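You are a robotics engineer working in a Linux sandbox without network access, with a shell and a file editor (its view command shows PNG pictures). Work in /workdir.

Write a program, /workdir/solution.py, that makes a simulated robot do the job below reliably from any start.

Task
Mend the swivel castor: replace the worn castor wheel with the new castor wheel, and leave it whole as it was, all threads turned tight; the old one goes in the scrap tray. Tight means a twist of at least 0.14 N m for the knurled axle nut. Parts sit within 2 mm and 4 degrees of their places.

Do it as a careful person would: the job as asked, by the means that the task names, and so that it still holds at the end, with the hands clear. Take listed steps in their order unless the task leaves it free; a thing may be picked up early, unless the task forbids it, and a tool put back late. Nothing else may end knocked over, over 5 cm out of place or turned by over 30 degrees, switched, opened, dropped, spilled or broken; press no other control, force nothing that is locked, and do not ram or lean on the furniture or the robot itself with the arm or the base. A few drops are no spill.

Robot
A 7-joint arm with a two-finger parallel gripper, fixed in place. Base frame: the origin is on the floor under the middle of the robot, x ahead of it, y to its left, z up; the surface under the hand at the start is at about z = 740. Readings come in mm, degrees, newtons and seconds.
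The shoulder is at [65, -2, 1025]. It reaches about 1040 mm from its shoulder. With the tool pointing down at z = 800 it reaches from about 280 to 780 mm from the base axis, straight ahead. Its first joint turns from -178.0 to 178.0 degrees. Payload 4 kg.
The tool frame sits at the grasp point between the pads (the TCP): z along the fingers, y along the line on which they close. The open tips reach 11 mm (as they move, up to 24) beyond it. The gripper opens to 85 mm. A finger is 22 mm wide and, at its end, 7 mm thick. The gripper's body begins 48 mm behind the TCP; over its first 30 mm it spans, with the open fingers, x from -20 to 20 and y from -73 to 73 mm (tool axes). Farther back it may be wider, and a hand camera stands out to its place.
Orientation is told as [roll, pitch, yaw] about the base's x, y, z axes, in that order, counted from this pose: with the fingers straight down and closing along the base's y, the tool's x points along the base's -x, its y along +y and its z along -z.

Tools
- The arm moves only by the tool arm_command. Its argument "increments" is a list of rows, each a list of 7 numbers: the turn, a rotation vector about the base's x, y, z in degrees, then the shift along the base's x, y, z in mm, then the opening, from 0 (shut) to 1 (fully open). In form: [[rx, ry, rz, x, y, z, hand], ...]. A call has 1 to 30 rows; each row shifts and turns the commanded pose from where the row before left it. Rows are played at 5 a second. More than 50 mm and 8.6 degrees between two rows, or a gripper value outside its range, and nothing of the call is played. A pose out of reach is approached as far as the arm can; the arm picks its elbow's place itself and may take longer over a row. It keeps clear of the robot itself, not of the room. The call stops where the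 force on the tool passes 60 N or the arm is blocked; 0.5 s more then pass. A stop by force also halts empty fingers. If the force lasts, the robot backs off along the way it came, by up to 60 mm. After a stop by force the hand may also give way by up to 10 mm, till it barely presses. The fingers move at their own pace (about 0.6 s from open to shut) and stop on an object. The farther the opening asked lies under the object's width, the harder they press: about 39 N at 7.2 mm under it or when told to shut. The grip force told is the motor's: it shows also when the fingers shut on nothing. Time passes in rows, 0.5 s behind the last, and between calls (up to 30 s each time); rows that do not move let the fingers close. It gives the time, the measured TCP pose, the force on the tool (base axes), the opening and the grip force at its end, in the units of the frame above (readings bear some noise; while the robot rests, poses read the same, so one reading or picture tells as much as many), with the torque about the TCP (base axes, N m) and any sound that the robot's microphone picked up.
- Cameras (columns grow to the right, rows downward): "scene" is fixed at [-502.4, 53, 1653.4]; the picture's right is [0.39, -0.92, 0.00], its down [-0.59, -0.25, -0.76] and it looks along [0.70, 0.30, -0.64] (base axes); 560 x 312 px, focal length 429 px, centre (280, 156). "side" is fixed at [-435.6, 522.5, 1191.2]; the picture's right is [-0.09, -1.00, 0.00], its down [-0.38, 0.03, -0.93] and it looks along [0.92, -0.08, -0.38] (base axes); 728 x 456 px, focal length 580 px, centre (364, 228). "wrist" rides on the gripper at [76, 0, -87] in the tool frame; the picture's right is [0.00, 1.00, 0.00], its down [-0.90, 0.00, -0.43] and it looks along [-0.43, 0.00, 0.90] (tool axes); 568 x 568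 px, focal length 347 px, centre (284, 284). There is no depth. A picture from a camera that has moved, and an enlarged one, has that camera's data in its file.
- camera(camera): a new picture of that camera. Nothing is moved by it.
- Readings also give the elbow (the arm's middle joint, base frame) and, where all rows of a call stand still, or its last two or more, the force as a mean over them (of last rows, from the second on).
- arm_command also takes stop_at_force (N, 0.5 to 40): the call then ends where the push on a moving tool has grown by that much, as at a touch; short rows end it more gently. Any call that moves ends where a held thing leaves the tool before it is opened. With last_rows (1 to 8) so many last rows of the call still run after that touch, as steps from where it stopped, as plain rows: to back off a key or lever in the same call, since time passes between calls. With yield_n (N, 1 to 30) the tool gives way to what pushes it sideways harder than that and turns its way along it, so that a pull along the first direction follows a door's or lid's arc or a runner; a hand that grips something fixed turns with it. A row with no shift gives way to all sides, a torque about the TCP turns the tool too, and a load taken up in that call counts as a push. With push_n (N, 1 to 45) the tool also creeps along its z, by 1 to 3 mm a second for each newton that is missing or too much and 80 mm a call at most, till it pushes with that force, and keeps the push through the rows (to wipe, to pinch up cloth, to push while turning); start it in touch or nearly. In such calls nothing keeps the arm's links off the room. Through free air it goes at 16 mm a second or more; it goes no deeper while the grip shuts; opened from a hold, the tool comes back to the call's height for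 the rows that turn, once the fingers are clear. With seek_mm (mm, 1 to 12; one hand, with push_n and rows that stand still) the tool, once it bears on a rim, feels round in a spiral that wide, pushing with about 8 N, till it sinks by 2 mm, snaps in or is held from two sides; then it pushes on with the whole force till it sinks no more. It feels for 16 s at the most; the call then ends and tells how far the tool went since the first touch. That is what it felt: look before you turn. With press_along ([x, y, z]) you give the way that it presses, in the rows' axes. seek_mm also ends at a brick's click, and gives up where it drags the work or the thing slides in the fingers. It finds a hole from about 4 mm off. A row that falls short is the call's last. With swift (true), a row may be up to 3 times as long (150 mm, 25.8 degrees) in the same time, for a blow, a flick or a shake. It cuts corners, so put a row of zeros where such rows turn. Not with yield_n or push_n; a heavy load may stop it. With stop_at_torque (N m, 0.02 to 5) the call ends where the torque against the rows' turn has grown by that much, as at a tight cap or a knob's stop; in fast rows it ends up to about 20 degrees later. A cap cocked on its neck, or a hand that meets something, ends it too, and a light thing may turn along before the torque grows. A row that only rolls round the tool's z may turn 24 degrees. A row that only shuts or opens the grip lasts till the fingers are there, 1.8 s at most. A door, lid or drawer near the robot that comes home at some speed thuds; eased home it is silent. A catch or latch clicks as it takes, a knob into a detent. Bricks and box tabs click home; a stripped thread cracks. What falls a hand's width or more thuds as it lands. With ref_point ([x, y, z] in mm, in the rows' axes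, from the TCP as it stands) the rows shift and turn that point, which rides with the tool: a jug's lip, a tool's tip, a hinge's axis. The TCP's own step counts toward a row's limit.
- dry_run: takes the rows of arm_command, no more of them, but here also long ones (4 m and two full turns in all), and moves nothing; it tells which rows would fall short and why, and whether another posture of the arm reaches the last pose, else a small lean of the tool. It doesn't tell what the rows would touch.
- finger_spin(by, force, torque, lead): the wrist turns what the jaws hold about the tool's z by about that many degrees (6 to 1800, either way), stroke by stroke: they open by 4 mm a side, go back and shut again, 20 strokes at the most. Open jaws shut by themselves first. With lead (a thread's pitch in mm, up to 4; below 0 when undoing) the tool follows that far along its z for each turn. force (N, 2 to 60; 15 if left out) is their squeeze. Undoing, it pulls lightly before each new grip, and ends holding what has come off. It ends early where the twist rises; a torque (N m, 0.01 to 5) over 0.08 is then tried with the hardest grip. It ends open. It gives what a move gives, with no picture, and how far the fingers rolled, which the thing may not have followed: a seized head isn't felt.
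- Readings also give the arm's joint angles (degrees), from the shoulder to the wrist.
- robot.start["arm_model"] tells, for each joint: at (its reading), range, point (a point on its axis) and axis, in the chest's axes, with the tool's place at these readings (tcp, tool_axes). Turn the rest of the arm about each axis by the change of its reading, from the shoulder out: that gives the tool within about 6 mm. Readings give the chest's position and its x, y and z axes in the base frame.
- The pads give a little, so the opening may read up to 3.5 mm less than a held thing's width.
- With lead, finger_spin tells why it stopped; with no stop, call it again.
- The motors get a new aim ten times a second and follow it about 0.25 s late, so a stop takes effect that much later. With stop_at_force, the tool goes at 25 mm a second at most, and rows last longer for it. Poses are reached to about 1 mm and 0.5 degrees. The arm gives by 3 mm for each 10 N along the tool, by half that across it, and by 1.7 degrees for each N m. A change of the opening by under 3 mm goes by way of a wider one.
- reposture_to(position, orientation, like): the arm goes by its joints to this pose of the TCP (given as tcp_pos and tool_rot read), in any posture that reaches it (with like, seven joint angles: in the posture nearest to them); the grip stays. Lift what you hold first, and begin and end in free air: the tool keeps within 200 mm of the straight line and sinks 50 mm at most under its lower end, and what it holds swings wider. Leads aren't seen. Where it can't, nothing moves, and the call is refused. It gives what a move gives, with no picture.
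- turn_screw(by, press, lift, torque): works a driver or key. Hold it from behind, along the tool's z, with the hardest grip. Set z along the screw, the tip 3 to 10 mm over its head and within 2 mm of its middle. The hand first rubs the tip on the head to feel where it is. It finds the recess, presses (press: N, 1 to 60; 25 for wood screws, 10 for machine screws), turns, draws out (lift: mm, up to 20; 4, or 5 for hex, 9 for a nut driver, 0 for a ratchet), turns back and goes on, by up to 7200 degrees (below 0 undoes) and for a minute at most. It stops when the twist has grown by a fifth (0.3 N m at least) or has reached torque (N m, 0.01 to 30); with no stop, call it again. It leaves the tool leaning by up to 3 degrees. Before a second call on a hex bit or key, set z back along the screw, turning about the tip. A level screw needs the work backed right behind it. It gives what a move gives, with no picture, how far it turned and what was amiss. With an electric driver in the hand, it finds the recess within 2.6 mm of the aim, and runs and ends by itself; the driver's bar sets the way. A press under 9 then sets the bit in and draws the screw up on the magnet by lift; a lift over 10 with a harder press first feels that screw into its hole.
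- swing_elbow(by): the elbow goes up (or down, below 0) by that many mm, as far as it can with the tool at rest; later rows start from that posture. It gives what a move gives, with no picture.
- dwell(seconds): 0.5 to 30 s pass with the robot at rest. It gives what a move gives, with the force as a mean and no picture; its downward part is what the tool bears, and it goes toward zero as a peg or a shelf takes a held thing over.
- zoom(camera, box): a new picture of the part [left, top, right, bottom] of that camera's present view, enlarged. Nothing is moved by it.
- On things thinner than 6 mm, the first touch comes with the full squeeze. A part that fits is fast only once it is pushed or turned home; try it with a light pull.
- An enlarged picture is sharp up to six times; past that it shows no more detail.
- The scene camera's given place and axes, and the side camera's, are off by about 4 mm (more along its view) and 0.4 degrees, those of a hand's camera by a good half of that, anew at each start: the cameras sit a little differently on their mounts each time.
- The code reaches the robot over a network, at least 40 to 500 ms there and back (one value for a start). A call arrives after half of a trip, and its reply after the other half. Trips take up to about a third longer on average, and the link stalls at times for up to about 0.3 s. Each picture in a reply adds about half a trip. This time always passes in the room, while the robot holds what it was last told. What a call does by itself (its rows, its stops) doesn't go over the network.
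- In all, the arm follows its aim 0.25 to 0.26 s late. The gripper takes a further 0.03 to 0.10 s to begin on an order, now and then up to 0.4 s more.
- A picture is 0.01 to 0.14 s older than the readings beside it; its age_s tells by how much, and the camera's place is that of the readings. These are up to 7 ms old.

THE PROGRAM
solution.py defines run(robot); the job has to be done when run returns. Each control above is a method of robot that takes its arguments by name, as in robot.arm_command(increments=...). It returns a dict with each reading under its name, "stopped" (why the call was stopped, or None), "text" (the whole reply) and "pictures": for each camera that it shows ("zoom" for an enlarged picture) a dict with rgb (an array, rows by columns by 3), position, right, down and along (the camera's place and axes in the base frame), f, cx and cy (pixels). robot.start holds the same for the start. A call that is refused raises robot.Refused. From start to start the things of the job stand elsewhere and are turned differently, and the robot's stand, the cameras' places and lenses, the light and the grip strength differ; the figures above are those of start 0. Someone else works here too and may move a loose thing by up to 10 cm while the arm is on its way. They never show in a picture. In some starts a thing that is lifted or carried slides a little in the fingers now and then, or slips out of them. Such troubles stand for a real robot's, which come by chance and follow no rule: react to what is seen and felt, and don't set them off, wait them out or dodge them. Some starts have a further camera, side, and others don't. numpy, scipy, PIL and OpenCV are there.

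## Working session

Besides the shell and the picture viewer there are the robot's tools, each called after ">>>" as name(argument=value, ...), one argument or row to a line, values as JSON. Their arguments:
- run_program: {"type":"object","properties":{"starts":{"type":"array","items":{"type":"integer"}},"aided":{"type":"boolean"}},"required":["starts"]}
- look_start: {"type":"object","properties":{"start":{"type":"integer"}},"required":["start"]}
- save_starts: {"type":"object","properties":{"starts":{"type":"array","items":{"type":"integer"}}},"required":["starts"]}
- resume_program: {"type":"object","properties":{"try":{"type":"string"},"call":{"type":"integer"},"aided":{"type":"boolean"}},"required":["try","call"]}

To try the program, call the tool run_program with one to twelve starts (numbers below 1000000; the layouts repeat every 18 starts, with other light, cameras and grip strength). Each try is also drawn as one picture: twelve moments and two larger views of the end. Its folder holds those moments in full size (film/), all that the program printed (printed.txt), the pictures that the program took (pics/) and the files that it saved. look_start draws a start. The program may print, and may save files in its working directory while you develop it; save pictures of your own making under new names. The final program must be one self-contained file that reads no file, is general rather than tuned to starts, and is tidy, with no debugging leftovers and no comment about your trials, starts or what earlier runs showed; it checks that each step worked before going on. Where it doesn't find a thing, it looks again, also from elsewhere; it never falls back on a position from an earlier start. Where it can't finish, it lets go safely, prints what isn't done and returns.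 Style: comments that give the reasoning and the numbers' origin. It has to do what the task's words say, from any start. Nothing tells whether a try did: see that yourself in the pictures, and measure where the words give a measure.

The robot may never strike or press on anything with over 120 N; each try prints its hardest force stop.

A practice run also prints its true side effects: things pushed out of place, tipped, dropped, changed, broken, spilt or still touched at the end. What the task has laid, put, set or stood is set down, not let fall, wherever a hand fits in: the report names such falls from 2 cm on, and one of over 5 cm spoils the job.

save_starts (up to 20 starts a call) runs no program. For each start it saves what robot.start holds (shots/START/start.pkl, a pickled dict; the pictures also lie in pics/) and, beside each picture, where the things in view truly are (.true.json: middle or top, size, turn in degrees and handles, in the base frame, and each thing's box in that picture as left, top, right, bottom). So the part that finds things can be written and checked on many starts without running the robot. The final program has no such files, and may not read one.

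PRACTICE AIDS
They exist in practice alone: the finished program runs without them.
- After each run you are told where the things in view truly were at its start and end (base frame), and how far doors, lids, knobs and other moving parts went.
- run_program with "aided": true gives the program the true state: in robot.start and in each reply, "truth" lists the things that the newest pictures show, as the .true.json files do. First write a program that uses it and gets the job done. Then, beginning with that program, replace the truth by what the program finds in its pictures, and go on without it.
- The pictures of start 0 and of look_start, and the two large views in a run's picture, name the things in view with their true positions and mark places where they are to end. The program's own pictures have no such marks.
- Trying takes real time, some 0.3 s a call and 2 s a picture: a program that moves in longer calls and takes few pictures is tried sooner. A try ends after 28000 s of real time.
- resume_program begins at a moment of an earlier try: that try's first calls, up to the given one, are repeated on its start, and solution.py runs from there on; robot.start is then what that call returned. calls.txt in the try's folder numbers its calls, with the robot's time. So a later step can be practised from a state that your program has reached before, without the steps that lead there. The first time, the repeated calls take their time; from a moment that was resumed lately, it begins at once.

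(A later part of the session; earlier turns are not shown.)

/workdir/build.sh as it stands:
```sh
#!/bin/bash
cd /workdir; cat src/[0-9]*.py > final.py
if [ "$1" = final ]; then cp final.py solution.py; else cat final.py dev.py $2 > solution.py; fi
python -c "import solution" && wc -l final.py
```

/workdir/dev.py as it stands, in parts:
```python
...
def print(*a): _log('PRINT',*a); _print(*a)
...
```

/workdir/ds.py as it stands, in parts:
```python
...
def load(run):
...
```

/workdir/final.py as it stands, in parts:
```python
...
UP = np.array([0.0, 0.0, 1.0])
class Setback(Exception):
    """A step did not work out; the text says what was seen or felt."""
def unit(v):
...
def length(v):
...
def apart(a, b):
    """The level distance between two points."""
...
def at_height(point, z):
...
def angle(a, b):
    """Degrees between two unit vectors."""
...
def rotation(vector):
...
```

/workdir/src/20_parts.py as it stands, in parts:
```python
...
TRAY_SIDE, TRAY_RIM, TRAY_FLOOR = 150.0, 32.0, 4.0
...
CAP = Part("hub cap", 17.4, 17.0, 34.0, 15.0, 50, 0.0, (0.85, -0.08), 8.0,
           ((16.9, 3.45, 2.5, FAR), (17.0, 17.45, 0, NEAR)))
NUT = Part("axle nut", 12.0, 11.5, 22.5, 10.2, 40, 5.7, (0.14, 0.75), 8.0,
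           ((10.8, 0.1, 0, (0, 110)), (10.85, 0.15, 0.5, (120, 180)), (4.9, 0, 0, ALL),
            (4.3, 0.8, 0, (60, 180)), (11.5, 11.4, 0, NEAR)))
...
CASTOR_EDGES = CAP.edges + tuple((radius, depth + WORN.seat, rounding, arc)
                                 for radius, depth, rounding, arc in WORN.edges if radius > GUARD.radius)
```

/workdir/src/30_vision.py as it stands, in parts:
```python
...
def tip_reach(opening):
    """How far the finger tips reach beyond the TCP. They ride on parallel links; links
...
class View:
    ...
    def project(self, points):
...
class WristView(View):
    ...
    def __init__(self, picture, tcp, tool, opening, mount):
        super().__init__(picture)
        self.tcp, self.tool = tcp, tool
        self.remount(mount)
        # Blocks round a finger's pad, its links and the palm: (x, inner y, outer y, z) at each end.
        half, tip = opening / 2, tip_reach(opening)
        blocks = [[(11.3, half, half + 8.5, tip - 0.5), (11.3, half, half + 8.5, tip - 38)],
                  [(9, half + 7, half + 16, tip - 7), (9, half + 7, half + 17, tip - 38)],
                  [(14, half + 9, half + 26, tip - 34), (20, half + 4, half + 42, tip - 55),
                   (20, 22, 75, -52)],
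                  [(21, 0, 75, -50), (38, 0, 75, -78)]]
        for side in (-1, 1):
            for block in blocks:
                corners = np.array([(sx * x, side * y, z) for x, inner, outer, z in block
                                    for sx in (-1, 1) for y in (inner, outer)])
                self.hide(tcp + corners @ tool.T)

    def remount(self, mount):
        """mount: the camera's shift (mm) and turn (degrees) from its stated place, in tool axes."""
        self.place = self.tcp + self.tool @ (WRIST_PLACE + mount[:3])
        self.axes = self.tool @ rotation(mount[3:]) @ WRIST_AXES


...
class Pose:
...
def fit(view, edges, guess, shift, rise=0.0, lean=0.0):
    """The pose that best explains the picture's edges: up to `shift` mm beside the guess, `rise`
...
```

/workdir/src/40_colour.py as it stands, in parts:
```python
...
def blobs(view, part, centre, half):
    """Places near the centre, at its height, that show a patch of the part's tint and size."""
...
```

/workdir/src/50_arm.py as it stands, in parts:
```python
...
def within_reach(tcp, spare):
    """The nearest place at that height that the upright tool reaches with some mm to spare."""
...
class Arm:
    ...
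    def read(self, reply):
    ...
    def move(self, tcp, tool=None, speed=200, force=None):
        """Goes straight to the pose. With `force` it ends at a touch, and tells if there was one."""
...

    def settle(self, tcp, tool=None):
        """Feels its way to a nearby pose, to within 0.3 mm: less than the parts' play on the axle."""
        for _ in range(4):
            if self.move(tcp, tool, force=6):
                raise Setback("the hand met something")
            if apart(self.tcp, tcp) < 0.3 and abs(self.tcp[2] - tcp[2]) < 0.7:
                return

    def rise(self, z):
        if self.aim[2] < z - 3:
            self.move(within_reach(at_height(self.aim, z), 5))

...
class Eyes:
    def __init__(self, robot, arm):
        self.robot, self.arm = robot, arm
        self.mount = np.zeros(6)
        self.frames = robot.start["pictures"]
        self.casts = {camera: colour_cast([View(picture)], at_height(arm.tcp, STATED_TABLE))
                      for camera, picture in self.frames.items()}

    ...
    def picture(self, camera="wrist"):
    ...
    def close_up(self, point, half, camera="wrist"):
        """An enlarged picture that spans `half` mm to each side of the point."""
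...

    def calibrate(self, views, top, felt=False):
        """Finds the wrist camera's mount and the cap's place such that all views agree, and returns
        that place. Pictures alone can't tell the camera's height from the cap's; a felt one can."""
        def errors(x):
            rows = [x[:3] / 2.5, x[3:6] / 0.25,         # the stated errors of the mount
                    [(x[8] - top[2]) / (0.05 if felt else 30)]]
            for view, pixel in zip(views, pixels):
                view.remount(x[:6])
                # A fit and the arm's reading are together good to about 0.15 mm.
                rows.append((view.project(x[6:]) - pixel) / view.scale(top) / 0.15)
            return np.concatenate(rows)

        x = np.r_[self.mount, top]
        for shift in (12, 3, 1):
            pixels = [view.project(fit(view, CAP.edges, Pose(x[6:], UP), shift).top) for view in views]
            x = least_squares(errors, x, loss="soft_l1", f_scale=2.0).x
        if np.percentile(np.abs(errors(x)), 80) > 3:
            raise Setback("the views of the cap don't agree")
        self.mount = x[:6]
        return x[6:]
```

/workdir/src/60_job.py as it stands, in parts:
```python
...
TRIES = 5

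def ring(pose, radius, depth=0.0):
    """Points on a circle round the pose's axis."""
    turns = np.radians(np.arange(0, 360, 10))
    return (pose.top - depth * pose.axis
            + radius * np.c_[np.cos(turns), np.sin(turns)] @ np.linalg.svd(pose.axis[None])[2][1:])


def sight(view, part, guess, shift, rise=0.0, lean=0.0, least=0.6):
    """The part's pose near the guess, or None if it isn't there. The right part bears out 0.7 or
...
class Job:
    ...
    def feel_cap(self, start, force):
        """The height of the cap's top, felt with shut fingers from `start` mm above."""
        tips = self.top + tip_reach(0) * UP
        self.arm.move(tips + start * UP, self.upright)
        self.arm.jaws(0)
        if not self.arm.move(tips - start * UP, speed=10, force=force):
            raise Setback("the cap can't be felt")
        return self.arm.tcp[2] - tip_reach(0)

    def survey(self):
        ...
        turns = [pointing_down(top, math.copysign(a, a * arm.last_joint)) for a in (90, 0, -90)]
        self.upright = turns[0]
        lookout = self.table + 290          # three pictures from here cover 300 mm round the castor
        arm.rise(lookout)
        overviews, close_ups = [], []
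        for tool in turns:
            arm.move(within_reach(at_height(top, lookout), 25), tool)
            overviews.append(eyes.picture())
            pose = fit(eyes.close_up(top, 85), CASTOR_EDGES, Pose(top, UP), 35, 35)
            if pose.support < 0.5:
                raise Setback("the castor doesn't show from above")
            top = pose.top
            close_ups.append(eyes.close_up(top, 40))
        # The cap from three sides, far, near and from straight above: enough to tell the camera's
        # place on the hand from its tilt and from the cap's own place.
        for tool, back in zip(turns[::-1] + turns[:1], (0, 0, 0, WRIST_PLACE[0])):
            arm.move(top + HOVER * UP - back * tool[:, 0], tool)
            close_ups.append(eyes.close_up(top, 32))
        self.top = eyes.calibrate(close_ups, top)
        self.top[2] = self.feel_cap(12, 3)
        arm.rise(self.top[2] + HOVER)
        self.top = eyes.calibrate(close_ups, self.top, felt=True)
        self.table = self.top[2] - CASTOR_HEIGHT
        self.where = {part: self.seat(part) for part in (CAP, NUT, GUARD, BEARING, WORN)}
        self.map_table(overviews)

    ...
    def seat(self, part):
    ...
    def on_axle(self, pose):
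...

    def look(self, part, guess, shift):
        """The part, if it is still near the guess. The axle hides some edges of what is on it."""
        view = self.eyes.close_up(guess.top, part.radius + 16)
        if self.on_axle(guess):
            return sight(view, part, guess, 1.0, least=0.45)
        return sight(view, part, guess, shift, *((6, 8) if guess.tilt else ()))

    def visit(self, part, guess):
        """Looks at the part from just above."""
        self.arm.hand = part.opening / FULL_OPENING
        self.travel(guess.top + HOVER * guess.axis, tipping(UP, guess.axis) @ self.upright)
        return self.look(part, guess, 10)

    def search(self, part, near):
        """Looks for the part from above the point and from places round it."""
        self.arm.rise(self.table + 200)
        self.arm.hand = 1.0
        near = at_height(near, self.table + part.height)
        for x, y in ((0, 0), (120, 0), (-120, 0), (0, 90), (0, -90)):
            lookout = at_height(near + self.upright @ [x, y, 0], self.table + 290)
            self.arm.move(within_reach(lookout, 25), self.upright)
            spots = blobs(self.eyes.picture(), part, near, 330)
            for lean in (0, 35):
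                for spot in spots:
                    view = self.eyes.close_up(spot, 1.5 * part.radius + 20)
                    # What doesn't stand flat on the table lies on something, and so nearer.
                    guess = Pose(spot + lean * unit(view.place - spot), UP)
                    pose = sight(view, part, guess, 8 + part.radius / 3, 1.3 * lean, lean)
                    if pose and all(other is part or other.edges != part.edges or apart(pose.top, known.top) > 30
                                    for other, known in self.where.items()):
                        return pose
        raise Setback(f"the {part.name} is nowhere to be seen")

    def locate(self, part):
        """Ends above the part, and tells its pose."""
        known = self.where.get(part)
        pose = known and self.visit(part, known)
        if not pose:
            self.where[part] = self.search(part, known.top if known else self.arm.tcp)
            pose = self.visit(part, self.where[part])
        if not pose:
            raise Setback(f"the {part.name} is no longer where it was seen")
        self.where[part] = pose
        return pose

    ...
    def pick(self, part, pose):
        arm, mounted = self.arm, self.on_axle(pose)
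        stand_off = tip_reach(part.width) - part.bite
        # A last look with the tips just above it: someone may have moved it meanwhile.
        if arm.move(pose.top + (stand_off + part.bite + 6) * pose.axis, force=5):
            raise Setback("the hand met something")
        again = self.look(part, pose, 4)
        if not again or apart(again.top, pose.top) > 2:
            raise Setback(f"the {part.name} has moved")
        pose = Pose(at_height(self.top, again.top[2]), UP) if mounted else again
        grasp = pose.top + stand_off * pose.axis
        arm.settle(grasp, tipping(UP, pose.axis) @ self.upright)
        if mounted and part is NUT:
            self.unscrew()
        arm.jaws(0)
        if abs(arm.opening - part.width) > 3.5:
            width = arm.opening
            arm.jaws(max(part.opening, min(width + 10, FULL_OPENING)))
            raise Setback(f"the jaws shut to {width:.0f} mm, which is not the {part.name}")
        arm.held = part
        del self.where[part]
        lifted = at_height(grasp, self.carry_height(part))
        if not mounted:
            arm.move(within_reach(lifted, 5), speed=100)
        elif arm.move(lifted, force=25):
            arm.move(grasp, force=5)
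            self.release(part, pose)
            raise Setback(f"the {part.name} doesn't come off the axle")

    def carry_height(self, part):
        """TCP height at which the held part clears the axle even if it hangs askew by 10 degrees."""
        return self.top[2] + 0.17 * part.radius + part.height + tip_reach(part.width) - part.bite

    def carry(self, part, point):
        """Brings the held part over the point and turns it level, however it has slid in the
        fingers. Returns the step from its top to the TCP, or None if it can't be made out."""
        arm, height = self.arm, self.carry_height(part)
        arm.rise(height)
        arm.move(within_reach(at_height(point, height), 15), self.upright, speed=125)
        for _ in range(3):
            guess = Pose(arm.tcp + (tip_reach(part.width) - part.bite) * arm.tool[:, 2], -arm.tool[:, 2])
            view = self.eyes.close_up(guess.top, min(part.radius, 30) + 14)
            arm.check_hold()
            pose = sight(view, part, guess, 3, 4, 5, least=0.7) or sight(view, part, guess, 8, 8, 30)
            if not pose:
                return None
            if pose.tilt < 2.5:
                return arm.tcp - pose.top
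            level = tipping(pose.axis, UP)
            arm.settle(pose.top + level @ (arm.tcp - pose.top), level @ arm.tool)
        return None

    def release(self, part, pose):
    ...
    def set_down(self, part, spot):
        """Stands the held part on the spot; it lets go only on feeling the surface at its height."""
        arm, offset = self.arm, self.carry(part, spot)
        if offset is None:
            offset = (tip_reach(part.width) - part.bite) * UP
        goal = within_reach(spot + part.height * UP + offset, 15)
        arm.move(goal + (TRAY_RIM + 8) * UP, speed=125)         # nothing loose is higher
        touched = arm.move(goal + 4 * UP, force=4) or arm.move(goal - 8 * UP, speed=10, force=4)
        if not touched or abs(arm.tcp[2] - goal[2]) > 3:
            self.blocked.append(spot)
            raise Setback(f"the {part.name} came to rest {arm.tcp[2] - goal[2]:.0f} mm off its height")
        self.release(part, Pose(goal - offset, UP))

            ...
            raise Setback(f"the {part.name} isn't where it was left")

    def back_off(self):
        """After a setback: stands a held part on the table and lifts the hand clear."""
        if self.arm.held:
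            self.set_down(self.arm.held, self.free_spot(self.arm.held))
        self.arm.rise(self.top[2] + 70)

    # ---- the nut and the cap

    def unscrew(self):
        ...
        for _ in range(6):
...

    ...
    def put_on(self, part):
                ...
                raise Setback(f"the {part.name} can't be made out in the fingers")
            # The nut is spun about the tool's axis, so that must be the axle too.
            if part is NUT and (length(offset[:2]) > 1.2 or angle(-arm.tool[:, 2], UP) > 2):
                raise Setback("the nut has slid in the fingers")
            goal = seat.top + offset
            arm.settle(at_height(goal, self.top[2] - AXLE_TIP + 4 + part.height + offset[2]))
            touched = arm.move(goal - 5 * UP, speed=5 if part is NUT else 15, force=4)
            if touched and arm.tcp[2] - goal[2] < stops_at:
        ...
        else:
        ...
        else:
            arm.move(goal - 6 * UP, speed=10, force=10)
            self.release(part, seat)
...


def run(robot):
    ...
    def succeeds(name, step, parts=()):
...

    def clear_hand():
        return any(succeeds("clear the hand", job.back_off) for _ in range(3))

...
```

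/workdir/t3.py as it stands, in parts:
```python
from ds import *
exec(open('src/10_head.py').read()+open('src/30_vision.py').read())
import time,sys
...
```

```bash
cd /workdir && grep -v "^[0-9]* rest" runs/013_start8/log.txt | sed -n '/take_off/,$p' | head -24 | cut -c1-260; echo; grep "sight thread" runs/013_start14/log.txt | grep -v "(20" | cut -c1-170 | head -24; grep "sight worn" runs/013_start1/log.txt | cut -c1-170 | head -12
```

```text
58 move<travel<visit<locate<take_off 59.5 [410.4, 481.2, 876.6] [-0.1, -0.1, -35.0] F [-0.1, -0.7, 0.4] Tz -0.04 w 50.2 j7 91.6 
61 close_up<look<visit<locate<take_off zoom {'camera': 'wrist', 'box': [218, 233, 360, 375]}
      sight hub cap (1.0,) OK sup 0.92 [409.98 481.02 825.26] tilt 0.0 | truth [410.0, 481.0, 817.0] [808.0, 826.0] 0
62 move<pick<take_off 63.4 [409.8, 480.7, 855.8] [-0.2, -0.1, -35.0] F [0.8, -0.4, -0.6] Tz 0.01 w 50.2 j7 91.5 
65 close_up<look<pick<take_off zoom {'camera': 'wrist', 'box': [210, 247, 370, 406]}
      sight hub cap (1.0,) OK sup 0.95 [410.04 480.93 825.26] tilt 0.0 | truth [410.0, 481.0, 817.0] [808.0, 826.0] 0
66 move<settle<pick<take_off 67.2 [410.7, 481.3, 834.1] [-0.1, -0.1, -34.5] F [0.0, -0.7, 0.4] Tz -0.01 w 50.2 j7 92.7 
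67 move<settle<pick<take_off 68.0 [410.8, 481.3, 834.6] [-0.1, -0.1, -34.5] F [0.4, -0.8, 0.1] Tz 0.01 w 50.2 j7 92.7 
68 move<settle<pick<take_off 68.7 [409.9, 481.7, 833.3] [-0.1, -0.1, -35.0] F [0.5, 0.2, -0.5] Tz 0.01 w 50.2 j7 92.1 
69 move<settle<pick<take_off 69.5 [410.0, 481.7, 833.5] [-0.1, -0.1, -35.0] F [0.0, 0.2, -0.6] Tz 0.02 w 50.2 j7 92.1 
70 jaws<pick<take_off 71.0 [409.7, 481.2, 833.7] [0.2, 0.1, -35.0] F [-0.38, -0.58, 1.3] Tz 0.03 w 33.2 j7 92.3 
71 move<pick<take_off 72.6 [409.9, 480.7, 855.7] [0.2, 0.0, -35.0] F [-0.9, -0.2, -0.1] Tz -0.01 w 33.2 j7 92.1 ['heard: pop']
72 move<carry<set_down<take_off 74.2 [390.4, 365.3, 855.6] [0.3, 0.1, -35.0] F [0.3, -0.5, -0.2] Tz -0.02 w 33.2 j7 98.2 
75 close_up<carry<set_down<take_off zoom {'camera': 'wrist', 'box': [202, 275, 377, 450]}
      sight hub cap (3, 4, 5) OK sup 1.00 [390.57 365.45 856.35] tilt 1.0 | truth [391.0, 366.0, 848.0] [839.0, 857.0] 1
76 move<set_down<take_off 77.7 [388.1, 365.4, 794.5] [0.2, 0.1, -35.0] F [0.4, -0.3, -0.2] Tz 0.01 w 33.2 j7 97.6 
77 move<set_down<take_off 80.0 [389.4, 368.3, 763.5] [0.1, 0.0, -35.0] F [-0.1, 0.2, -1.1] Tz -0.01 w 33.2 j7 97.2 ["stopped in row 8: the force on the tool changed by as much as was asked; the commanded pose now lies on the row's line, as far along as the too
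PRINT Trying to take off the hub cap: the hub cap came to rest 8 mm off its height.
78 move<rise<carry<set_down<back_off 81.2 [388.4, 368.5, 855.6] [0.2, 0.0, -35.0] F [-0.3, -0.1, -0.4] Tz 0.02 w 33.2 j7 96.3 
79 move<carry<set_down<back_off 83.0 [299.7, 457.2, 851.5] [-0.1, 0.4, -34.6] F [0.6, -0.3, 0.0] Tz -0.03 w 33.2 j7 83.9 
82 close_up<carry<set_down<back_off zoom {'camera': 'wrist', 'box': [204, 273, 378, 447]}
      sight hub cap (3, 4, 5) OK sup 1.00 [299.75 456.71 852.97] tilt 1.3 | truth [300.0, 457.0, 844.0] [835.0, 854.0] 1
83 move<set_down<back_off 86.6 [298.9, 460.0, 794.9] [0.0, 0.5, -34.6] F [0.0, 0.4, 0.1] Tz 0.01 w 33.2 j7 83.4 
84 move<set_down<back_off 89.0 [298.2, 463.0, 763.4] [-0.1, 0.5, -34.6] F [0.2, -0.5, -0.2] Tz 0.03 w 33.2 j7 82.9 ["stopped in row 8: the force on the tool changed by as much as was asked; the commanded pose now lies on the row's line, as far along as the too

      sight thread guard (1.0,) no sup 0.41 [630.44 -50.06 807.26] tilt 0.0 | truth [630.0, -50.0, 803.0] [798.0, 808.0] 0
      sight thread guard (10, 6, 8) no sup 0.10 [349.86  72.22 761.96] tilt 46.3 | truth [630.0, -50.0, 803.0] [798.0, 808.0] 0
      sight thread guard (10, 6, 8) no sup 0.11 [351.06  74.42 765.82] tilt 53.3 | truth [630.0, -50.0, 803.0] [798.0, 808.0] 0
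      sight thread guard (10, 6, 8) no sup 0.10 [347.9   88.63 787.48] tilt 55.2 | truth [630.0, -50.0, 803.0] [798.0, 808.0] 0
      sight thread guard (1.0,) OK sup 0.59 [629.93 -50.28 808.11] tilt 0.8 | truth [630.0, -50.0, 803.0] [798.0, 808.0] 0
      sight thread guard (1.0,) OK sup 0.48 [630.18 -50.47 808.11] tilt 0.8 | truth [630.0, -50.0, 803.0] [798.0, 808.0] 0
      sight thread guard (3, 4, 5) OK sup 0.78 [724.38  39.79 841.94] tilt 0.6 | truth [724.0, 40.0, 837.0] [832.0, 842.0] 0
      sight thread guard (10,) no sup 0.59 [732.89  41.55 749.36] tilt 0.0 | truth [733.0, 42.0, 745.0] [740.0, 750.0] 0
      sight thread guard (10,) no sup 0.55 [732.89  41.59 749.36] tilt 0.0 | truth [733.0, 42.0, 745.0] [740.0, 750.0] 0
      sight thread guard (10,) OK sup 0.61 [732.88  41.64 749.36] tilt 0.0 | truth [733.0, 42.0, 745.0] [740.0, 750.0] 0
      sight thread guard (10,) no sup 0.59 [732.83  41.49 749.36] tilt 0.0 | truth [733.0, 42.0, 745.0] [740.0, 750.0] 0
      sight thread guard (10,) no sup 0.56 [732.93  41.65 749.36] tilt 0.0 | truth [733.0, 42.0, 745.0] [740.0, 750.0] 0
      sight thread guard (10,) OK sup 0.63 [732.89  41.61 749.36] tilt 0.0 | truth [733.0, 42.0, 745.0] [740.0, 750.0] 0
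      sight thread guard (4,) no sup 0.58 [732.81  41.65 749.36] tilt 0.0 | truth [733.0, 42.0, 745.0] [740.0, 750.0] 0
      sight thread guard (10,) no sup 0.56 [732.8   41.69 749.36] tilt 0.0 | truth [733.0, 42.0, 745.0] [740.0, 750.0] 0
      sight thread guard (10, 6, 8) OK sup 0.88 [732.78  41.04 750.45] tilt 0.1 | truth [733.0, 42.0, 745.0] [740.0, 750.0] 0
      sight thread guard (4, 6, 8) OK sup 0.85 [732.82  40.95 750.13] tilt 0.1 | truth [733.0, 42.0, 745.0] [740.0, 750.0] 0
      sight thread guard (3, 4, 5) OK sup 0.79 [631.41 -51.02 840.97] tilt 0.7 | truth [632.0, -51.0, 836.0] [831.0, 842.0] 0
      sight thread guard (1.0,) no sup 0.43 [630.34 -50.13 807.26] tilt 0.0 | truth [630.0, -50.0, 803.0] [798.0, 808.0] 0
      sight thread guard (1.0,) no sup 0.40 [630.31 -50.09 807.26] tilt 0.0 | truth [630.0, -50.0, 803.0] [798.0, 808.0] 0
      sight thread guard (10, 6, 8) no sup 0.08 [371.95  50.03 807.2 ] tilt 38.9 | truth [630.0, -50.0, 803.0] [798.0, 808.0] 0
      sight thread guard (10, 6, 8) no sup 0.06 [383.21  50.59 788.81] tilt 51.7 | truth [630.0, -50.0, 803.0] [798.0, 808.0] 0
      sight worn wheel (1.0,) OK sup 0.48 [680.23 -49.85 796.56] tilt 0.0 | truth [680.0, -50.0, 783.0] [769.0, 797.0] 0
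      sight worn wheel (1.0,) OK sup 0.45 [680.11 -50.09 796.56] tilt 0.0 | truth [680.0, -50.0, 783.0] [769.0, 797.0] 0
      sight worn wheel (3, 4, 5) OK sup 0.83 [ 708.36 -271.25  864.14] tilt 0.2 | truth [708.0, -271.0, 849.0] [835.0, 864.0] 0
      sight worn wheel (10,) no sup 0.52 [ 721.41 -277.16  771.46] tilt 0.0 | truth [721.0, -277.0, 758.0] [744.0, 772.0] 0
      sight worn wheel (10,) no sup 0.50 [ 721.09 -277.21  771.46] tilt 0.0 | truth [721.0, -277.0, 758.0] [744.0, 772.0] 0
      sight worn wheel (24.833333333333332, 0.0, 0) no sup 0.13 [ 436.22 -117.27  767.46] tilt 0.0 | truth [721.0, -277.0, 758.0] [744.0, 772.0] 0
      sight worn wheel (24.833333333333332, 0.0, 0) no sup 0.00 [ 924.87 -513.62  767.46] tilt 0.0 | truth [721.0, -277.0, 758.0] [744.0, 772.0] 0
      sight worn wheel (24.833333333333332, 0.0, 0) no sup 0.34 [ 722.45 -277.71  767.46] tilt 0.0 | truth [721.0, -277.0, 758.0] [744.0, 772.0] 0
      sight worn wheel (24.833333333333332, 0.0, 0) no sup 0.15 [ 630.29 -176.72  767.46] tilt 0.0 | truth [721.0, -277.0, 758.0] [744.0, 772.0] 0
      sight worn wheel (24.833333333333332, 45.5, 35) no sup 0.23 [ 465.67 -114.58  826.21] tilt 30.7 | truth [721.0, -277.0, 758.0] [744.0, 772.0] 0
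      sight worn wheel (24.833333333333332, 45.5, 35) no sup 0.00 [ 910.88 -385.36  852.16] tilt 29.4 | truth [721.0, -277.0, 758.0] [744.0, 772.0] 0
      sight worn wheel (24.833333333333332, 45.5, 35) OK sup 0.75 [ 720.94 -276.09  774.09] tilt 0.4 | truth [721.0, -277.0, 758.0] [744.0, 772.0] 0
```

```bash
cd /workdir && for s in 0 14 1; do grep -B2 "sight hub cap (3" runs/013_start$s/log.txt | grep -v zoom| head -2 | cut -c1-170; done; grep -v -E "^[0-9]* (rest|close_up)" runs/013_start0/log.txt | sed -n '/put_on/,/press_cap/p' | sed 's/the force on the tool changed.*/FORCE/; s/<put_on//; s/\] \[[-0-9., ]*\] F/] F/' | cut -c1-210 | grep -v -E "travel|rise" | head -90
```

```text
91 rest<close_up<carry<set_down<take_off 97.0 [191.2, 451.5, 856.5] [0.1, 0.3, -25.9] F [-0.05, 0.14, 0.21] Tz 0.02 w 33.6 j7 77.4 
      sight hub cap (3, 4, 5) OK sup 1.00 [191.56 451.36 847.93] tilt 0.5 | truth [191.0, 452.0, 840.0] [831.0, 849.0] 0
74 rest<close_up<carry<set_down<take_off 76.4 [542.9, -121.9, 853.4] [-0.1, -0.2, 85.7] F [-0.2, -0.2, -0.23] Tz 0.0 w 34.1 j7 -65.9 
      sight hub cap (3, 4, 5) OK sup 1.00 [ 542.84 -121.53  845.  ] tilt 0.7 | truth [543.0, -121.0, 837.0] [828.0, 846.0] 0
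65 rest<close_up<carry<set_down<take_off 81.5 [578.2, -99.4, 853.6] [-0.1, 0.3, -94.3] F [0.06, 0.07, 0.03] Tz 0.0 w 33.7 j7 90.9 
      sight hub cap (3, 4, 5) OK sup 1.00 [578.32 -99.69 844.87] tilt 0.3 | truth [578.0, -100.0, 836.0] [827.0, 845.0] 0
      sight new wheel (10,) OK sup 0.80 [142.9  556.61 767.56] tilt 0.0 | truth [143.0, 557.0, 754.0] [740.0, 768.0] 0
220 move<pick 451.6 [144.3, 555.6, 795.2] F [-0.8, 0.3, -0.2] Tz 0.02 w 43.3 j7 52.6 
      sight new wheel (4,) OK sup 0.76 [142.97 556.54 767.56] tilt 0.0 | truth [143.0, 557.0, 754.0] [740.0, 768.0] 0
224 move<settle<pick 455.5 [143.2, 555.4, 780.6] F [0.0, -0.3, 1.2] Tz 0.0 w 43.3 j7 52.0 
225 move<settle<pick 456.3 [143.9, 557.4, 779.9] F [-0.4, 0.6, 0.5] Tz -0.01 w 43.3 j7 52.2 
226 move<settle<pick 457.1 [144.0, 557.3, 780.1] F [-0.4, -0.4, -0.1] Tz 0.0 w 43.3 j7 52.2 
227 move<settle<pick 458.0 [142.9, 556.8, 779.9] F [-0.4, -0.3, 0.4] Tz -0.01 w 43.3 j7 52.0 
228 jaws<pick 459.4 [143.1, 557.2, 780.6] F [-0.64, -0.8, 0.77] Tz -0.07 w 34.0 j7 52.1 
229 move<pick 461.0 [142.0, 557.0, 875.8] F [1.0, 0.5, -1.9] Tz 0.0 w 34.0 j7 54.8 
230 move<carry 463.1 [297.9, 482.4, 871.9] F [0.2, -0.7, -1.7] Tz 0.0 w 34.0 j7 71.2 
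      sight new wheel (3, 4, 5) OK sup 0.83 [298.35 482.21 858.73] tilt 0.2 | truth [298.0, 482.0, 845.0] [831.0, 859.0] 0
234 move<settle 467.1 [300.0, 481.1, 863.2] F [-0.4, 0.2, -2.0] Tz 0.03 w 34.0 j7 71.0 
235 move<settle 468.0 [300.4, 480.0, 863.9] F [0.4, 0.3, -1.9] Tz 0.01 w 34.0 j7 71.1 
236 move<settle 468.8 [300.4, 480.1, 863.9] F [-0.5, 0.3, -1.7] Tz 0.0 w 34.0 j7 71.1 
237 move<settle 469.7 [300.7, 479.1, 864.3] F [0.4, -1.3, -2.2] Tz 0.02 w 34.0 j7 71.1 
238 move 474.4 [300.5, 480.6, 809.7] F [0.9, -0.3, -0.1] Tz -0.01 w 34.0 j7 69.1 ["stopped in row 20: FORCE
239 move 476.0 [300.1, 480.3, 809.7] F [0.1, -0.8, 0.1] Tz 0.01 w 34.0 j7 69.0 ["stopped in row 3: FORCE
240 jaws<release 477.4 [299.1, 479.9, 809.7] F [-0.02, -0.23, 0.38] Tz 0.01 w 44.4 j7 68.9 
      sight new wheel (1.0,) OK sup 0.77 [300.02 480.15 796.66] tilt 0.0 | truth [300.0, 480.0, 783.0] [769.0, 797.0] 0
      sight bearing (10,) OK sup 0.96 [423.85 545.74 752.56] tilt 0.0 | truth [424.0, 546.0, 747.0] [740.0, 753.0] 0
250 move<pick 488.0 [423.8, 545.6, 784.1] F [-0.3, -0.4, 0.2] Tz -0.02 w 41.5 j7 83.8 
      sight bearing (4,) OK sup 0.96 [423.68 545.49 752.56] tilt 0.0 | truth [424.0, 546.0, 747.0] [740.0, 753.0] 0
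254 move<settle<pick 491.9 [424.7, 544.6, 769.0] F [0.0, 0.0, 0.5] Tz -0.01 w 41.5 j7 83.7 
255 move<settle<pick 492.7 [424.2, 544.9, 769.4] F [-0.3, 0.4, 0.6] Tz 0.0 w 41.5 j7 83.5 
256 move<settle<pick 493.6 [424.2, 544.9, 769.4] F [0.2, 0.4, 1.3] Tz 0.0 w 41.5 j7 83.5 
257 move<settle<pick 494.4 [423.2, 544.8, 769.1] F [0.3, 0.4, -0.2] Tz 0.0 w 41.5 j7 83.4 
258 jaws<pick 496.0 [422.9, 545.3, 769.9] F [0.05, 0.13, 0.04] Tz 0.0 w 26.0 j7 83.8 
259 move<pick 497.7 [422.7, 545.6, 856.0] F [-0.4, 0.4, -1.0] Tz -0.01 w 26.0 j7 85.5 
260 move<carry 499.5 [298.7, 480.7, 860.2] F [0.1, 0.9, -0.4] Tz -0.01 w 26.0 j7 71.2 
      sight bearing (3, 4, 5) OK sup 0.95 [299.93 480.85 843.17] tilt 0.6 | truth [300.0, 481.0, 837.0] [830.0, 844.0] 0
264 move<settle 503.2 [300.5, 480.4, 853.6] F [-0.3, 0.0, 0.7] Tz -0.03 w 26.0 j7 71.2 
265 move<settle 504.1 [299.3, 480.9, 853.5] F [0.2, -0.2, -1.2] Tz -0.03 w 26.0 j7 71.1 
266 move<settle 505.0 [299.7, 480.0, 853.4] F [-0.2, 0.1, -0.2] Tz 0.01 w 26.0 j7 71.1 
267 move 508.4 [300.1, 479.9, 821.4] F [-1.3, 0.3, 0.9] Tz 0.01 w 26.0 j7 70.0 ["stopped in row 13: FORCE
268 move 509.8 [299.9, 479.9, 821.4] F [0.3, 1.0, 0.6] Tz 0.01 w 26.0 j7 70.0 ["stopped in row 3: FORCE
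269 jaws<release 511.3 [300.2, 479.7, 821.3] F [-0.02, 0.04, -0.21] Tz 0.01 w 41.3 j7 70.1 
      sight bearing (1.0,) OK sup 0.80 [300.14 479.54 804.56] tilt 0.0 | truth [300.0, 480.0, 798.0] [792.0, 805.0] 0
      sight thread guard (10,) OK sup 0.93 [374.44 390.35 749.56] tilt 0.0 | truth [374.0, 391.0, 745.0] [740.0, 750.0] 0
280 move<pick 522.0 [374.3, 389.5, 779.7] F [0.3, 0.1, 1.0] Tz -0.01 w 49.5 j7 77.9 
      sight thread guard (4,) OK sup 0.93 [374.36 390.47 749.56] tilt 0.0 | truth [374.0, 391.0, 745.0] [740.0, 750.0] 0
283 move<settle<pick 524.8 [374.8, 390.7, 766.7] F [0.8, 0.5, 0.6] Tz 0.03 w 49.5 j7 77.5 
284 move<settle<pick 525.6 [374.8, 391.5, 766.8] F [-0.1, -0.1, -0.1] Tz 0.0 w 49.5 j7 77.7 
285 move<settle<pick 526.5 [374.1, 391.1, 766.9] F [0.2, 0.5, 0.1] Tz -0.04 w 49.5 j7 77.7 
286 move<settle<pick 527.3 [374.1, 391.1, 766.8] F [0.8, -0.2, -0.2] Tz 0.02 w 49.5 j7 77.7 
287 jaws<pick 528.7 [373.7, 390.7, 767.3] F [0.04, -0.19, 0.03] Tz 0.0 w 34.4 j7 76.9 
288 move<pick 530.4 [373.9, 389.5, 860.1] F [0.2, 0.3, 0.2] Tz 0.02 w 34.4 j7 81.2 
289 move<carry 532.0 [300.8, 479.8, 856.3] F [-0.2, 0.5, 1.3] Tz -0.02 w 34.4 j7 70.5 
      sight thread guard (3, 4, 5) OK sup 0.89 [301.78 479.15 839.21] tilt 0.2 | truth [302.0, 479.0, 835.0] [830.0, 840.0] 0
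293 move<settle 535.8 [300.2, 481.7, 849.4] F [0.4, -0.2, 0.2] Tz -0.04 w 34.4 j7 70.2 
294 move<settle 536.6 [299.0, 481.3, 850.4] F [0.0, -0.2, -0.7] Tz -0.01 w 34.4 j7 70.1 
295 move<settle 537.4 [298.5, 480.1, 850.5] F [0.0, -0.1, -0.7] Tz 0.01 w 34.4 j7 70.0 
296 move<settle 538.2 [298.5, 480.2, 850.4] F [-0.5, 0.1, -0.4] Tz 0.02 w 34.4 j7 70.0 
297 move 541.2 [299.2, 479.4, 824.8] F [-0.4, -0.5, 0.0] Tz -0.02 w 34.4 j7 69.2 ["stopped in row 11: FORCE
298 move 542.9 [299.3, 480.3, 824.6] F [0.4, 0.3, -0.4] Tz -0.01 w 34.4 j7 69.1 ["stopped in row 4: FORCE
299 jaws<release 544.3 [299.0, 479.9, 824.4] F [0.04, 0.01, -0.28] Tz -0.01 w 49.7 j7 69.1 
      sight thread guard (1.0,) OK sup 0.71 [300.6  479.87 807.46] tilt 0.0 | truth [300.0, 480.0, 803.0] [798.0, 808.0] 0
      sight axle nut (10,) OK sup 0.93 [245.69 379.51 751.56] tilt 0.0 | truth [246.0, 380.0, 746.0] [740.0, 752.0] 0
310 move<pick 555.7 [246.0, 380.3, 783.1] F [0.8, 0.3, -0.1] Tz 0.01 w 40.1 j7 61.3 
      sight axle nut (4,) OK sup 0.95 [245.76 379.45 751.56] tilt 0.0 | truth [246.0, 380.0, 746.0] [740.0, 752.0] 0
313 move<settle<pick 558.6 [246.6, 381.1, 766.2] F [-0.8, -0.7, 0.0] Tz 0.03 w 40.1 j7 59.8 
314 move<settle<pick 559.4 [247.1, 380.5, 766.0] F [-0.1, -0.3, 0.3] Tz -0.01 w 40.1 j7 59.8 
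315 move<settle<pick 560.3 [246.1, 378.8, 765.1] F [0.5, 0.0, 0.1] Tz 0.01 w 40.1 j7 59.4 
316 move<settle<pick 561.1 [245.2, 379.5, 765.0] F [-0.1, -0.5, -0.4] Tz 0.01 w 40.1 j7 59.2 
317 jaws<pick 562.6 [244.9, 379.5, 765.3] F [-0.01, 0.15, 0.12] Tz 0.0 w 22.0 j7 59.8 
318 move<pick 564.2 [246.5, 378.7, 852.7] F [0.5, -0.5, 0.4] Tz 0.0 w 22.0 j7 66.3 
319 move<carry 566.0 [299.2, 479.8, 852.2] F [-0.5, -0.6, -0.2] Tz 0.02 w 22.0 j7 70.4 
      sight axle nut (3, 4, 5) OK sup 0.92 [299.23 479.64 839.24] tilt 0.3 | truth [299.0, 480.0, 833.0] [827.0, 839.0] 0
323 move<settle 569.7 [300.3, 480.2, 847.4] F [0.1, -0.3, -0.5] Tz 0.0 w 22.0 j7 70.3 
324 move<settle 570.5 [299.1, 479.8, 848.2] F [-0.5, -0.3, 0.2] Tz 0.01 w 22.0 j7 70.2 
325 move<settle 571.4 [300.5, 479.3, 848.3] F [1.1, 0.4, 0.0] Tz 0.05 w 22.0 j7 70.4 
326 move<settle 572.2 [299.9, 480.3, 849.0] F [0.3, 0.4, 0.1] Tz 0.02 w 22.0 j7 70.3 
327 move 574.9 [299.7, 480.2, 841.0] F [0.7, -0.5, 0.1] Tz 0.02 w 22.0 j7 70.0 ["stopped in row 10: FORCE
328 spin<screw_home 638.7 [300.2, 480.1, 838.1] F [0.09, -0.12, 0.04] Tz 0.03 w 34.5 j7 -175.2 ['fingers rolled: 1010.0', 'strokes: 6']
329 spin<screw_home 709.1 [300.2, 480.2, 835.8] F [0.02, -0.05, -0.02] Tz 0.02 w 34.5 j7 -175.5 ['fingers rolled: 900.0', 'strokes: 6']
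330 spin<screw_home 746.2 [300.5, 480.4, 835.7] F [0.19, -0.01, -0.09] Tz -0.01 w 34.5 j7 -36.3 ['fingers rolled: 244.0', 'strokes: 4', 'stopped: the twist at the wrist rose to the torque asked for']
331 jaws<screw_home 747.7 [300.5, 480.4, 835.7] F [0.06, -0.1, -0.14] Tz 0.02 w 22.3 j7 -36.3 
332 twist<screw_home 748.9 [300.5, 480.4, 835.7] F [0.09, -0.01, 0.36] Tz 0.01 w 22.3 j7 -36.3 
333 twist<screw_home 750.2 [300.5, 480.4, 835.7] F [0.16, -0.07, -0.19] Tz 0.19 w 22.3 j7 -36.4 
334 twist<screw_home 751.4 [300.5, 480.4, 835.7] F [0.48, 0.04, 0.07] Tz 0.28 w 22.3 j7 -36.8 
335 jaws<screw_home 752.9 [299.5, 479.9, 835.7] F [0.05, -0.04, 0.08] Tz -0.01 w 40.4 j7 -37.3 
PRINT The nut holds 0.28 N m.
      sight axle nut (1.0,) OK sup 0.72 [300.51 479.77 819.66] tilt 0.0 | truth [300.0, 480.0, 814.0] [808.0, 820.0] 0
      sight hub cap (10,) OK sup 0.91 [190.27 452.51 756.96] tilt 0.0 | truth [190.0, 452.0, 749.0] [740.0, 757.0] 0
346 move<pick 766.6 [190.4, 451.9, 787.8] F [-0.7, 0.4, -0.5] Tz 0.07 w 50.4 j7 51.2 
      sight hub cap (4,) OK sup 0.91 [190.23 452.63 756.96] tilt 0.0 | truth [190.0, 452.0, 749.0] [740.0, 757.0] 0
349 move<settle<pick 769.6 [191.9, 452.0, 765.4] F [0.3, 0.2, 0.8] Tz 0.02 w 50.4 j7 50.1 
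350 move<settle<pick 770.5 [191.4, 452.6, 765.3] F [-0.3, -0.4, 0.8] Tz 0.0 w 50.4 j7 50.0 
351 move<settle<pick 771.3 [189.9, 453.3, 766.7] F [0.1, -0.2, -0.6] Tz 0.0 w 50.4 j7 49.5 
352 move<settle<pick 772.1 [190.0, 453.1, 765.2] F [0.4, -0.2, -0.8] Tz -0.02 w 50.4 j7 49.5 
353 jaws<pick 773.6 [190.5, 452.7, 765.2] F [0.0, 0.06, -0.08] Tz 0.02 w 33.9 j7 49.7 
```

```bash
cd /workdir && cat > ed.py <<'E'
def sub(f,*pairs):
    s=open(f).read()
    for a,b in zip(pairs[::2],pairs[1::2]):
        assert s.count(a)==1,(s.count(a),a)
        s=s.replace(a,b)
    open(f,'w').write(s)
def span(f,a,b,new):
    s=open(f).read(); i=s.index(a); j=s.index(b,i+1) if b else len(s)
    open(f,'w').write(s[:i]+new+s[j:])
P,V,C,A,J='src/20_parts.py','src/30_vision.py','src/40_colour.py','src/50_arm.py','src/60_job.py'
E
python - <<'E'
from ed import *
sub(V,"- 33.0","- 33.45",
'''        self.tcp, self.tool = tcp, tool
''','''        self.tcp, self.tool, self.stated_f = tcp, tool, self.f
''',
'''        """mount: the camera's shift (mm) and turn (degrees) from its stated place, in tool axes."""
''','''        """mount: the camera's shift (mm) and turn (degrees) from its stated place, in tool axes,
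        and the error of its focal length (per cent)."""
        self.f = self.stated_f * (1 + mount[6] / 100)
''',"rotation(mount[3:])","rotation(mount[3:6])")
span(A,"    def settle(","    def rise(",'''    def settle(self, tcp, tool=None):
        """Feels its way to a nearby pose, to within the 1 mm that the parts' chamfers take up."""
        for _ in range(4):
            if self.move(tcp, tool, force=6):
                raise Setback("the hand met something")
            if length(self.tcp - tcp) < 0.8 and self.variance < 0.1:
                return

''')
sub(A,"self.mount = np.zeros(6)","self.mount = np.zeros(7)")
span(A,"    def calibrate(",None,'''    def calibrate(self, views, top, felt=False):
        """Finds the wrist camera's mount and the cap's place such that all views agree, and returns
        that place. Pictures alone can't tell the camera's height from the cap's; a felt one can."""
        def errors(x):
            rows = [x[:3] / 2.5, x[3:6] / 0.25,         # the stated errors of the mount
                    [x[6] / 0.5, (x[9] - top[2]) / (0.05 if felt else 30)]]
            for view, pixel, scale in zip(views, pixels, scales):
                view.remount(x[:7])
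                # A fit and the arm's reading are good to about 0.15 mm sideways and 0.2 % in size.
                rows += [(view.project(x[7:]) - pixel) / scale / 0.15, [(view.scale(x[7:]) / scale - 1) / 0.002]]
            return np.concatenate(rows)

        x = np.r_[self.mount, top]
        for shift in (12, 2):
            # The cap marks the axle; the wheel has play on it, but being larger it tells the size.
            castors = [fit(view, CASTOR_EDGES, Pose(x[7:], UP), shift, shift) for view in views]
            scales = [view.scale(castor.top) for view, castor in zip(views, castors)]
            pixels = [view.project(fit(view, CAP.edges, castor, 1).top) for view, castor in zip(views, castors)]
            x = least_squares(errors, x, loss="soft_l1", f_scale=2.0).x
        if np.percentile(np.abs(errors(x)), 80) > 3:
            raise Setback("the views of the cap don't agree")
        self.mount = x[:7]
        return x[7:]


''')
sub(J,'''            pose = fit(eyes.close_up(top, 85), CASTOR_EDGES, Pose(top, UP), 35, 35)
''','''            close_ups.append(eyes.close_up(top, 85))
            pose = fit(close_ups[-1], CASTOR_EDGES, Pose(top, UP), 35, 35)
''','''            close_ups.append(eyes.close_up(top, 40))
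''','',"eyes.close_up(top, 32)","eyes.close_up(top, 55)",
"tips - start * UP, speed=10","tips - (start + force) * UP, speed=10",
'''        """The height of the cap's top, felt with shut fingers from `start` mm above."""''',
'''        """The height of the cap's top, felt with shut fingers from `start` mm above. The aim lies
        1 mm deeper for each newton, since the arm gives by about 0.7."""''',
"arm.move(goal - 6 * UP, speed=10, force=10)","arm.move(goal - 18 * UP, speed=10, force=15 if part is CAP else 8)",
"arm.move(goal - 5 * UP, speed=5","arm.move(goal - 8 * UP, speed=5")
span(J,"    def look(","    def visit(",'''    def resting(self, part, pose, view):
        """A single picture tells distance worst, so a part that is found about level and about
        at the height of the table, the tray's floor or its seat is taken to stand right on that."""
        if not pose or pose.tilt > 3:
            return pose
        heights = self.table + part.height, self.table + TRAY_FLOOR + part.height, self.seat(part).top[2]
        step = min((z - pose.top[2] for z in heights), key=abs)
        ray = view.place - pose.top
        return Pose(pose.top + (ray * step / ray[2] if abs(step) < 2 else 0), UP, pose.support)

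    def look(self, part, guess, shift):
        """The part, if it is still near the guess. The axle hides some edges of what is on it."""
        view = self.eyes.close_up(guess.top, part.radius + 16)
        shift, least = (1, 0.35) if self.on_axle(guess) else (shift, 0.6)
        return self.resting(part, sight(view, part, guess, shift, 3, 8 if guess.tilt else 0, least), view)

''')
span(J,"    def search(","    def locate(",'''    def sightings(self, part, near):
        """What looks like the part from where the hand is, the best first."""
        poses = []
        for spot in blobs(self.eyes.picture(), part, near, 300):
            view = self.eyes.close_up(spot, 1.5 * part.radius + 20)
            # What doesn't stand flat on the table lies on something, up to the castor's height.
            nearer, shift = Pose(spot + 35 * unit(view.place - spot), UP), 8 + part.radius / 3
            pose = sight(view, part, Pose(spot, UP), shift, 5) or sight(view, part, nearer, shift, 45, 35)
            twins = [known for other, known in self.where.items() if other is not part and other.edges == part.edges]
            if pose and all(apart(pose.top, twin.top) > 30 for twin in twins):
                poses.append(self.resting(part, pose, view))
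        return sorted(poses, key=lambda pose: -pose.support)

    def search(self, part, near):
        """Looks for the part from above the point and from places round it. A find must show at
        the same place from a second viewpoint, which rules out round things on the floor."""
        self.arm.rise(self.table + 200)
        self.arm.hand = 1.0
        near = at_height(near, self.table + part.height)
        for x, y in ((0, 0), (120, 0), (-120, 0), (0, 90), (0, -90)):
            lookout = at_height(near + self.upright @ [x, y, 0], self.table + 290)
            self.arm.move(within_reach(lookout, 25), self.upright)
            for pose in self.sightings(part, near):
                above = at_height(pose.top + 25 * self.upright[:, 0], self.table + 220)
                self.arm.move(within_reach(above, 25))
                pose = self.look(part, pose, 5)
                if pose:
                    return pose
        raise Setback(f"the {part.name} is nowhere to be seen")

''')
sub(J,'''        goal = within_reach(spot + part.height * UP + offset, 15)
''','''        # If the part has slid up past the finger tips, it is they that touch.
        offset[2] = max(offset[2], tip_reach(part.width) - part.height)
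        goal = within_reach(spot + part.height * UP + offset, 15)
''',
'''            # The nut is spun about the tool's axis, so that must be the axle too.
            if part is NUT and (length(offset[:2]) > 1.2 or angle(-arm.tool[:, 2], UP) > 2):
                raise Setback("the nut has slid in the fingers")
''','''            # Tips that reach too far would land first, and the nut is spun about the tool's axis.
            skew = length(offset[:2]) > 1.2 or angle(-arm.tool[:, 2], UP) > 2
            if not -1.5 < offset[2] - stand_off(part) < 3.5 or part is NUT and skew:
                raise Setback(f"the {part.name} has slid in the fingers")
''',
'''        stand_off = tip_reach(part.width) - part.bite
''','',"(stand_off + part.bite + 6)","(tip_reach(part.width) + 6)","pose.top + stand_off * pose.axis","pose.top + stand_off(part) * pose.axis",
"part.height + tip_reach(part.width) - part.bite","part.height + stand_off(part)",
"arm.tcp + (tip_reach(part.width) - part.bite) * arm.tool","arm.tcp + stand_off(part) * arm.tool",
"offset = (tip_reach(part.width) - part.bite) * UP","offset = stand_off(part) * UP",
'''def ring(''','''def stand_off(part):
    """How far the TCP is above the top of a part that it grips."""
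    return tip_reach(part.width) - part.bite


def ring(''',
'''    # ---- the nut and the cap
''','''    def let_go(self):
        """The last resort: lowers a held part till it rests on anything, opens and lifts the hand."""
        if self.arm.held:
            self.arm.move(at_height(self.arm.aim, self.table + 15), force=4)
            self.release(self.arm.held, None)
        self.arm.rise(self.top[2] + 130)

    # ---- the nut and the cap
''')
span(J,"    def clear_hand():",None,'''    def gets_done(step):
        for _ in range(TRIES):
            if succeeds(*step):
                return True
            if not any(succeeds("clear the hand", job.back_off) for _ in range(3)):
                break
        return False

    while steps and gets_done(steps[0]):
        del steps[0]
    succeeds("let go", job.let_go)
    if steps:
        print("Not done: " + "; ".join(name for name, _, _ in steps) + ".")
    else:
        print("The castor is mended and the worn wheel is in the scrap tray.")
''')
E
./build.sh; python mont.py /tmp/a.png 4 400 runs/013_start{0,8,14,1}/map.png; ls runs/013_start0/pics | head -8; python -c "
import json; m=json.load(open('runs/013_start0/meta2.json')); print([(p['n'],p['text']) for p in m['pics'][:3]])"
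```

```text
1035 final.py
000_scene.json
000_scene.png
000_side.json
000_side.png
000_wrist.json
000_wrist.png
003_scene.json
003_scene.png
[(3, 'taken'), (5, '5.00 times; it has an f, cx and cy of its own'), (9, 'taken')]
```

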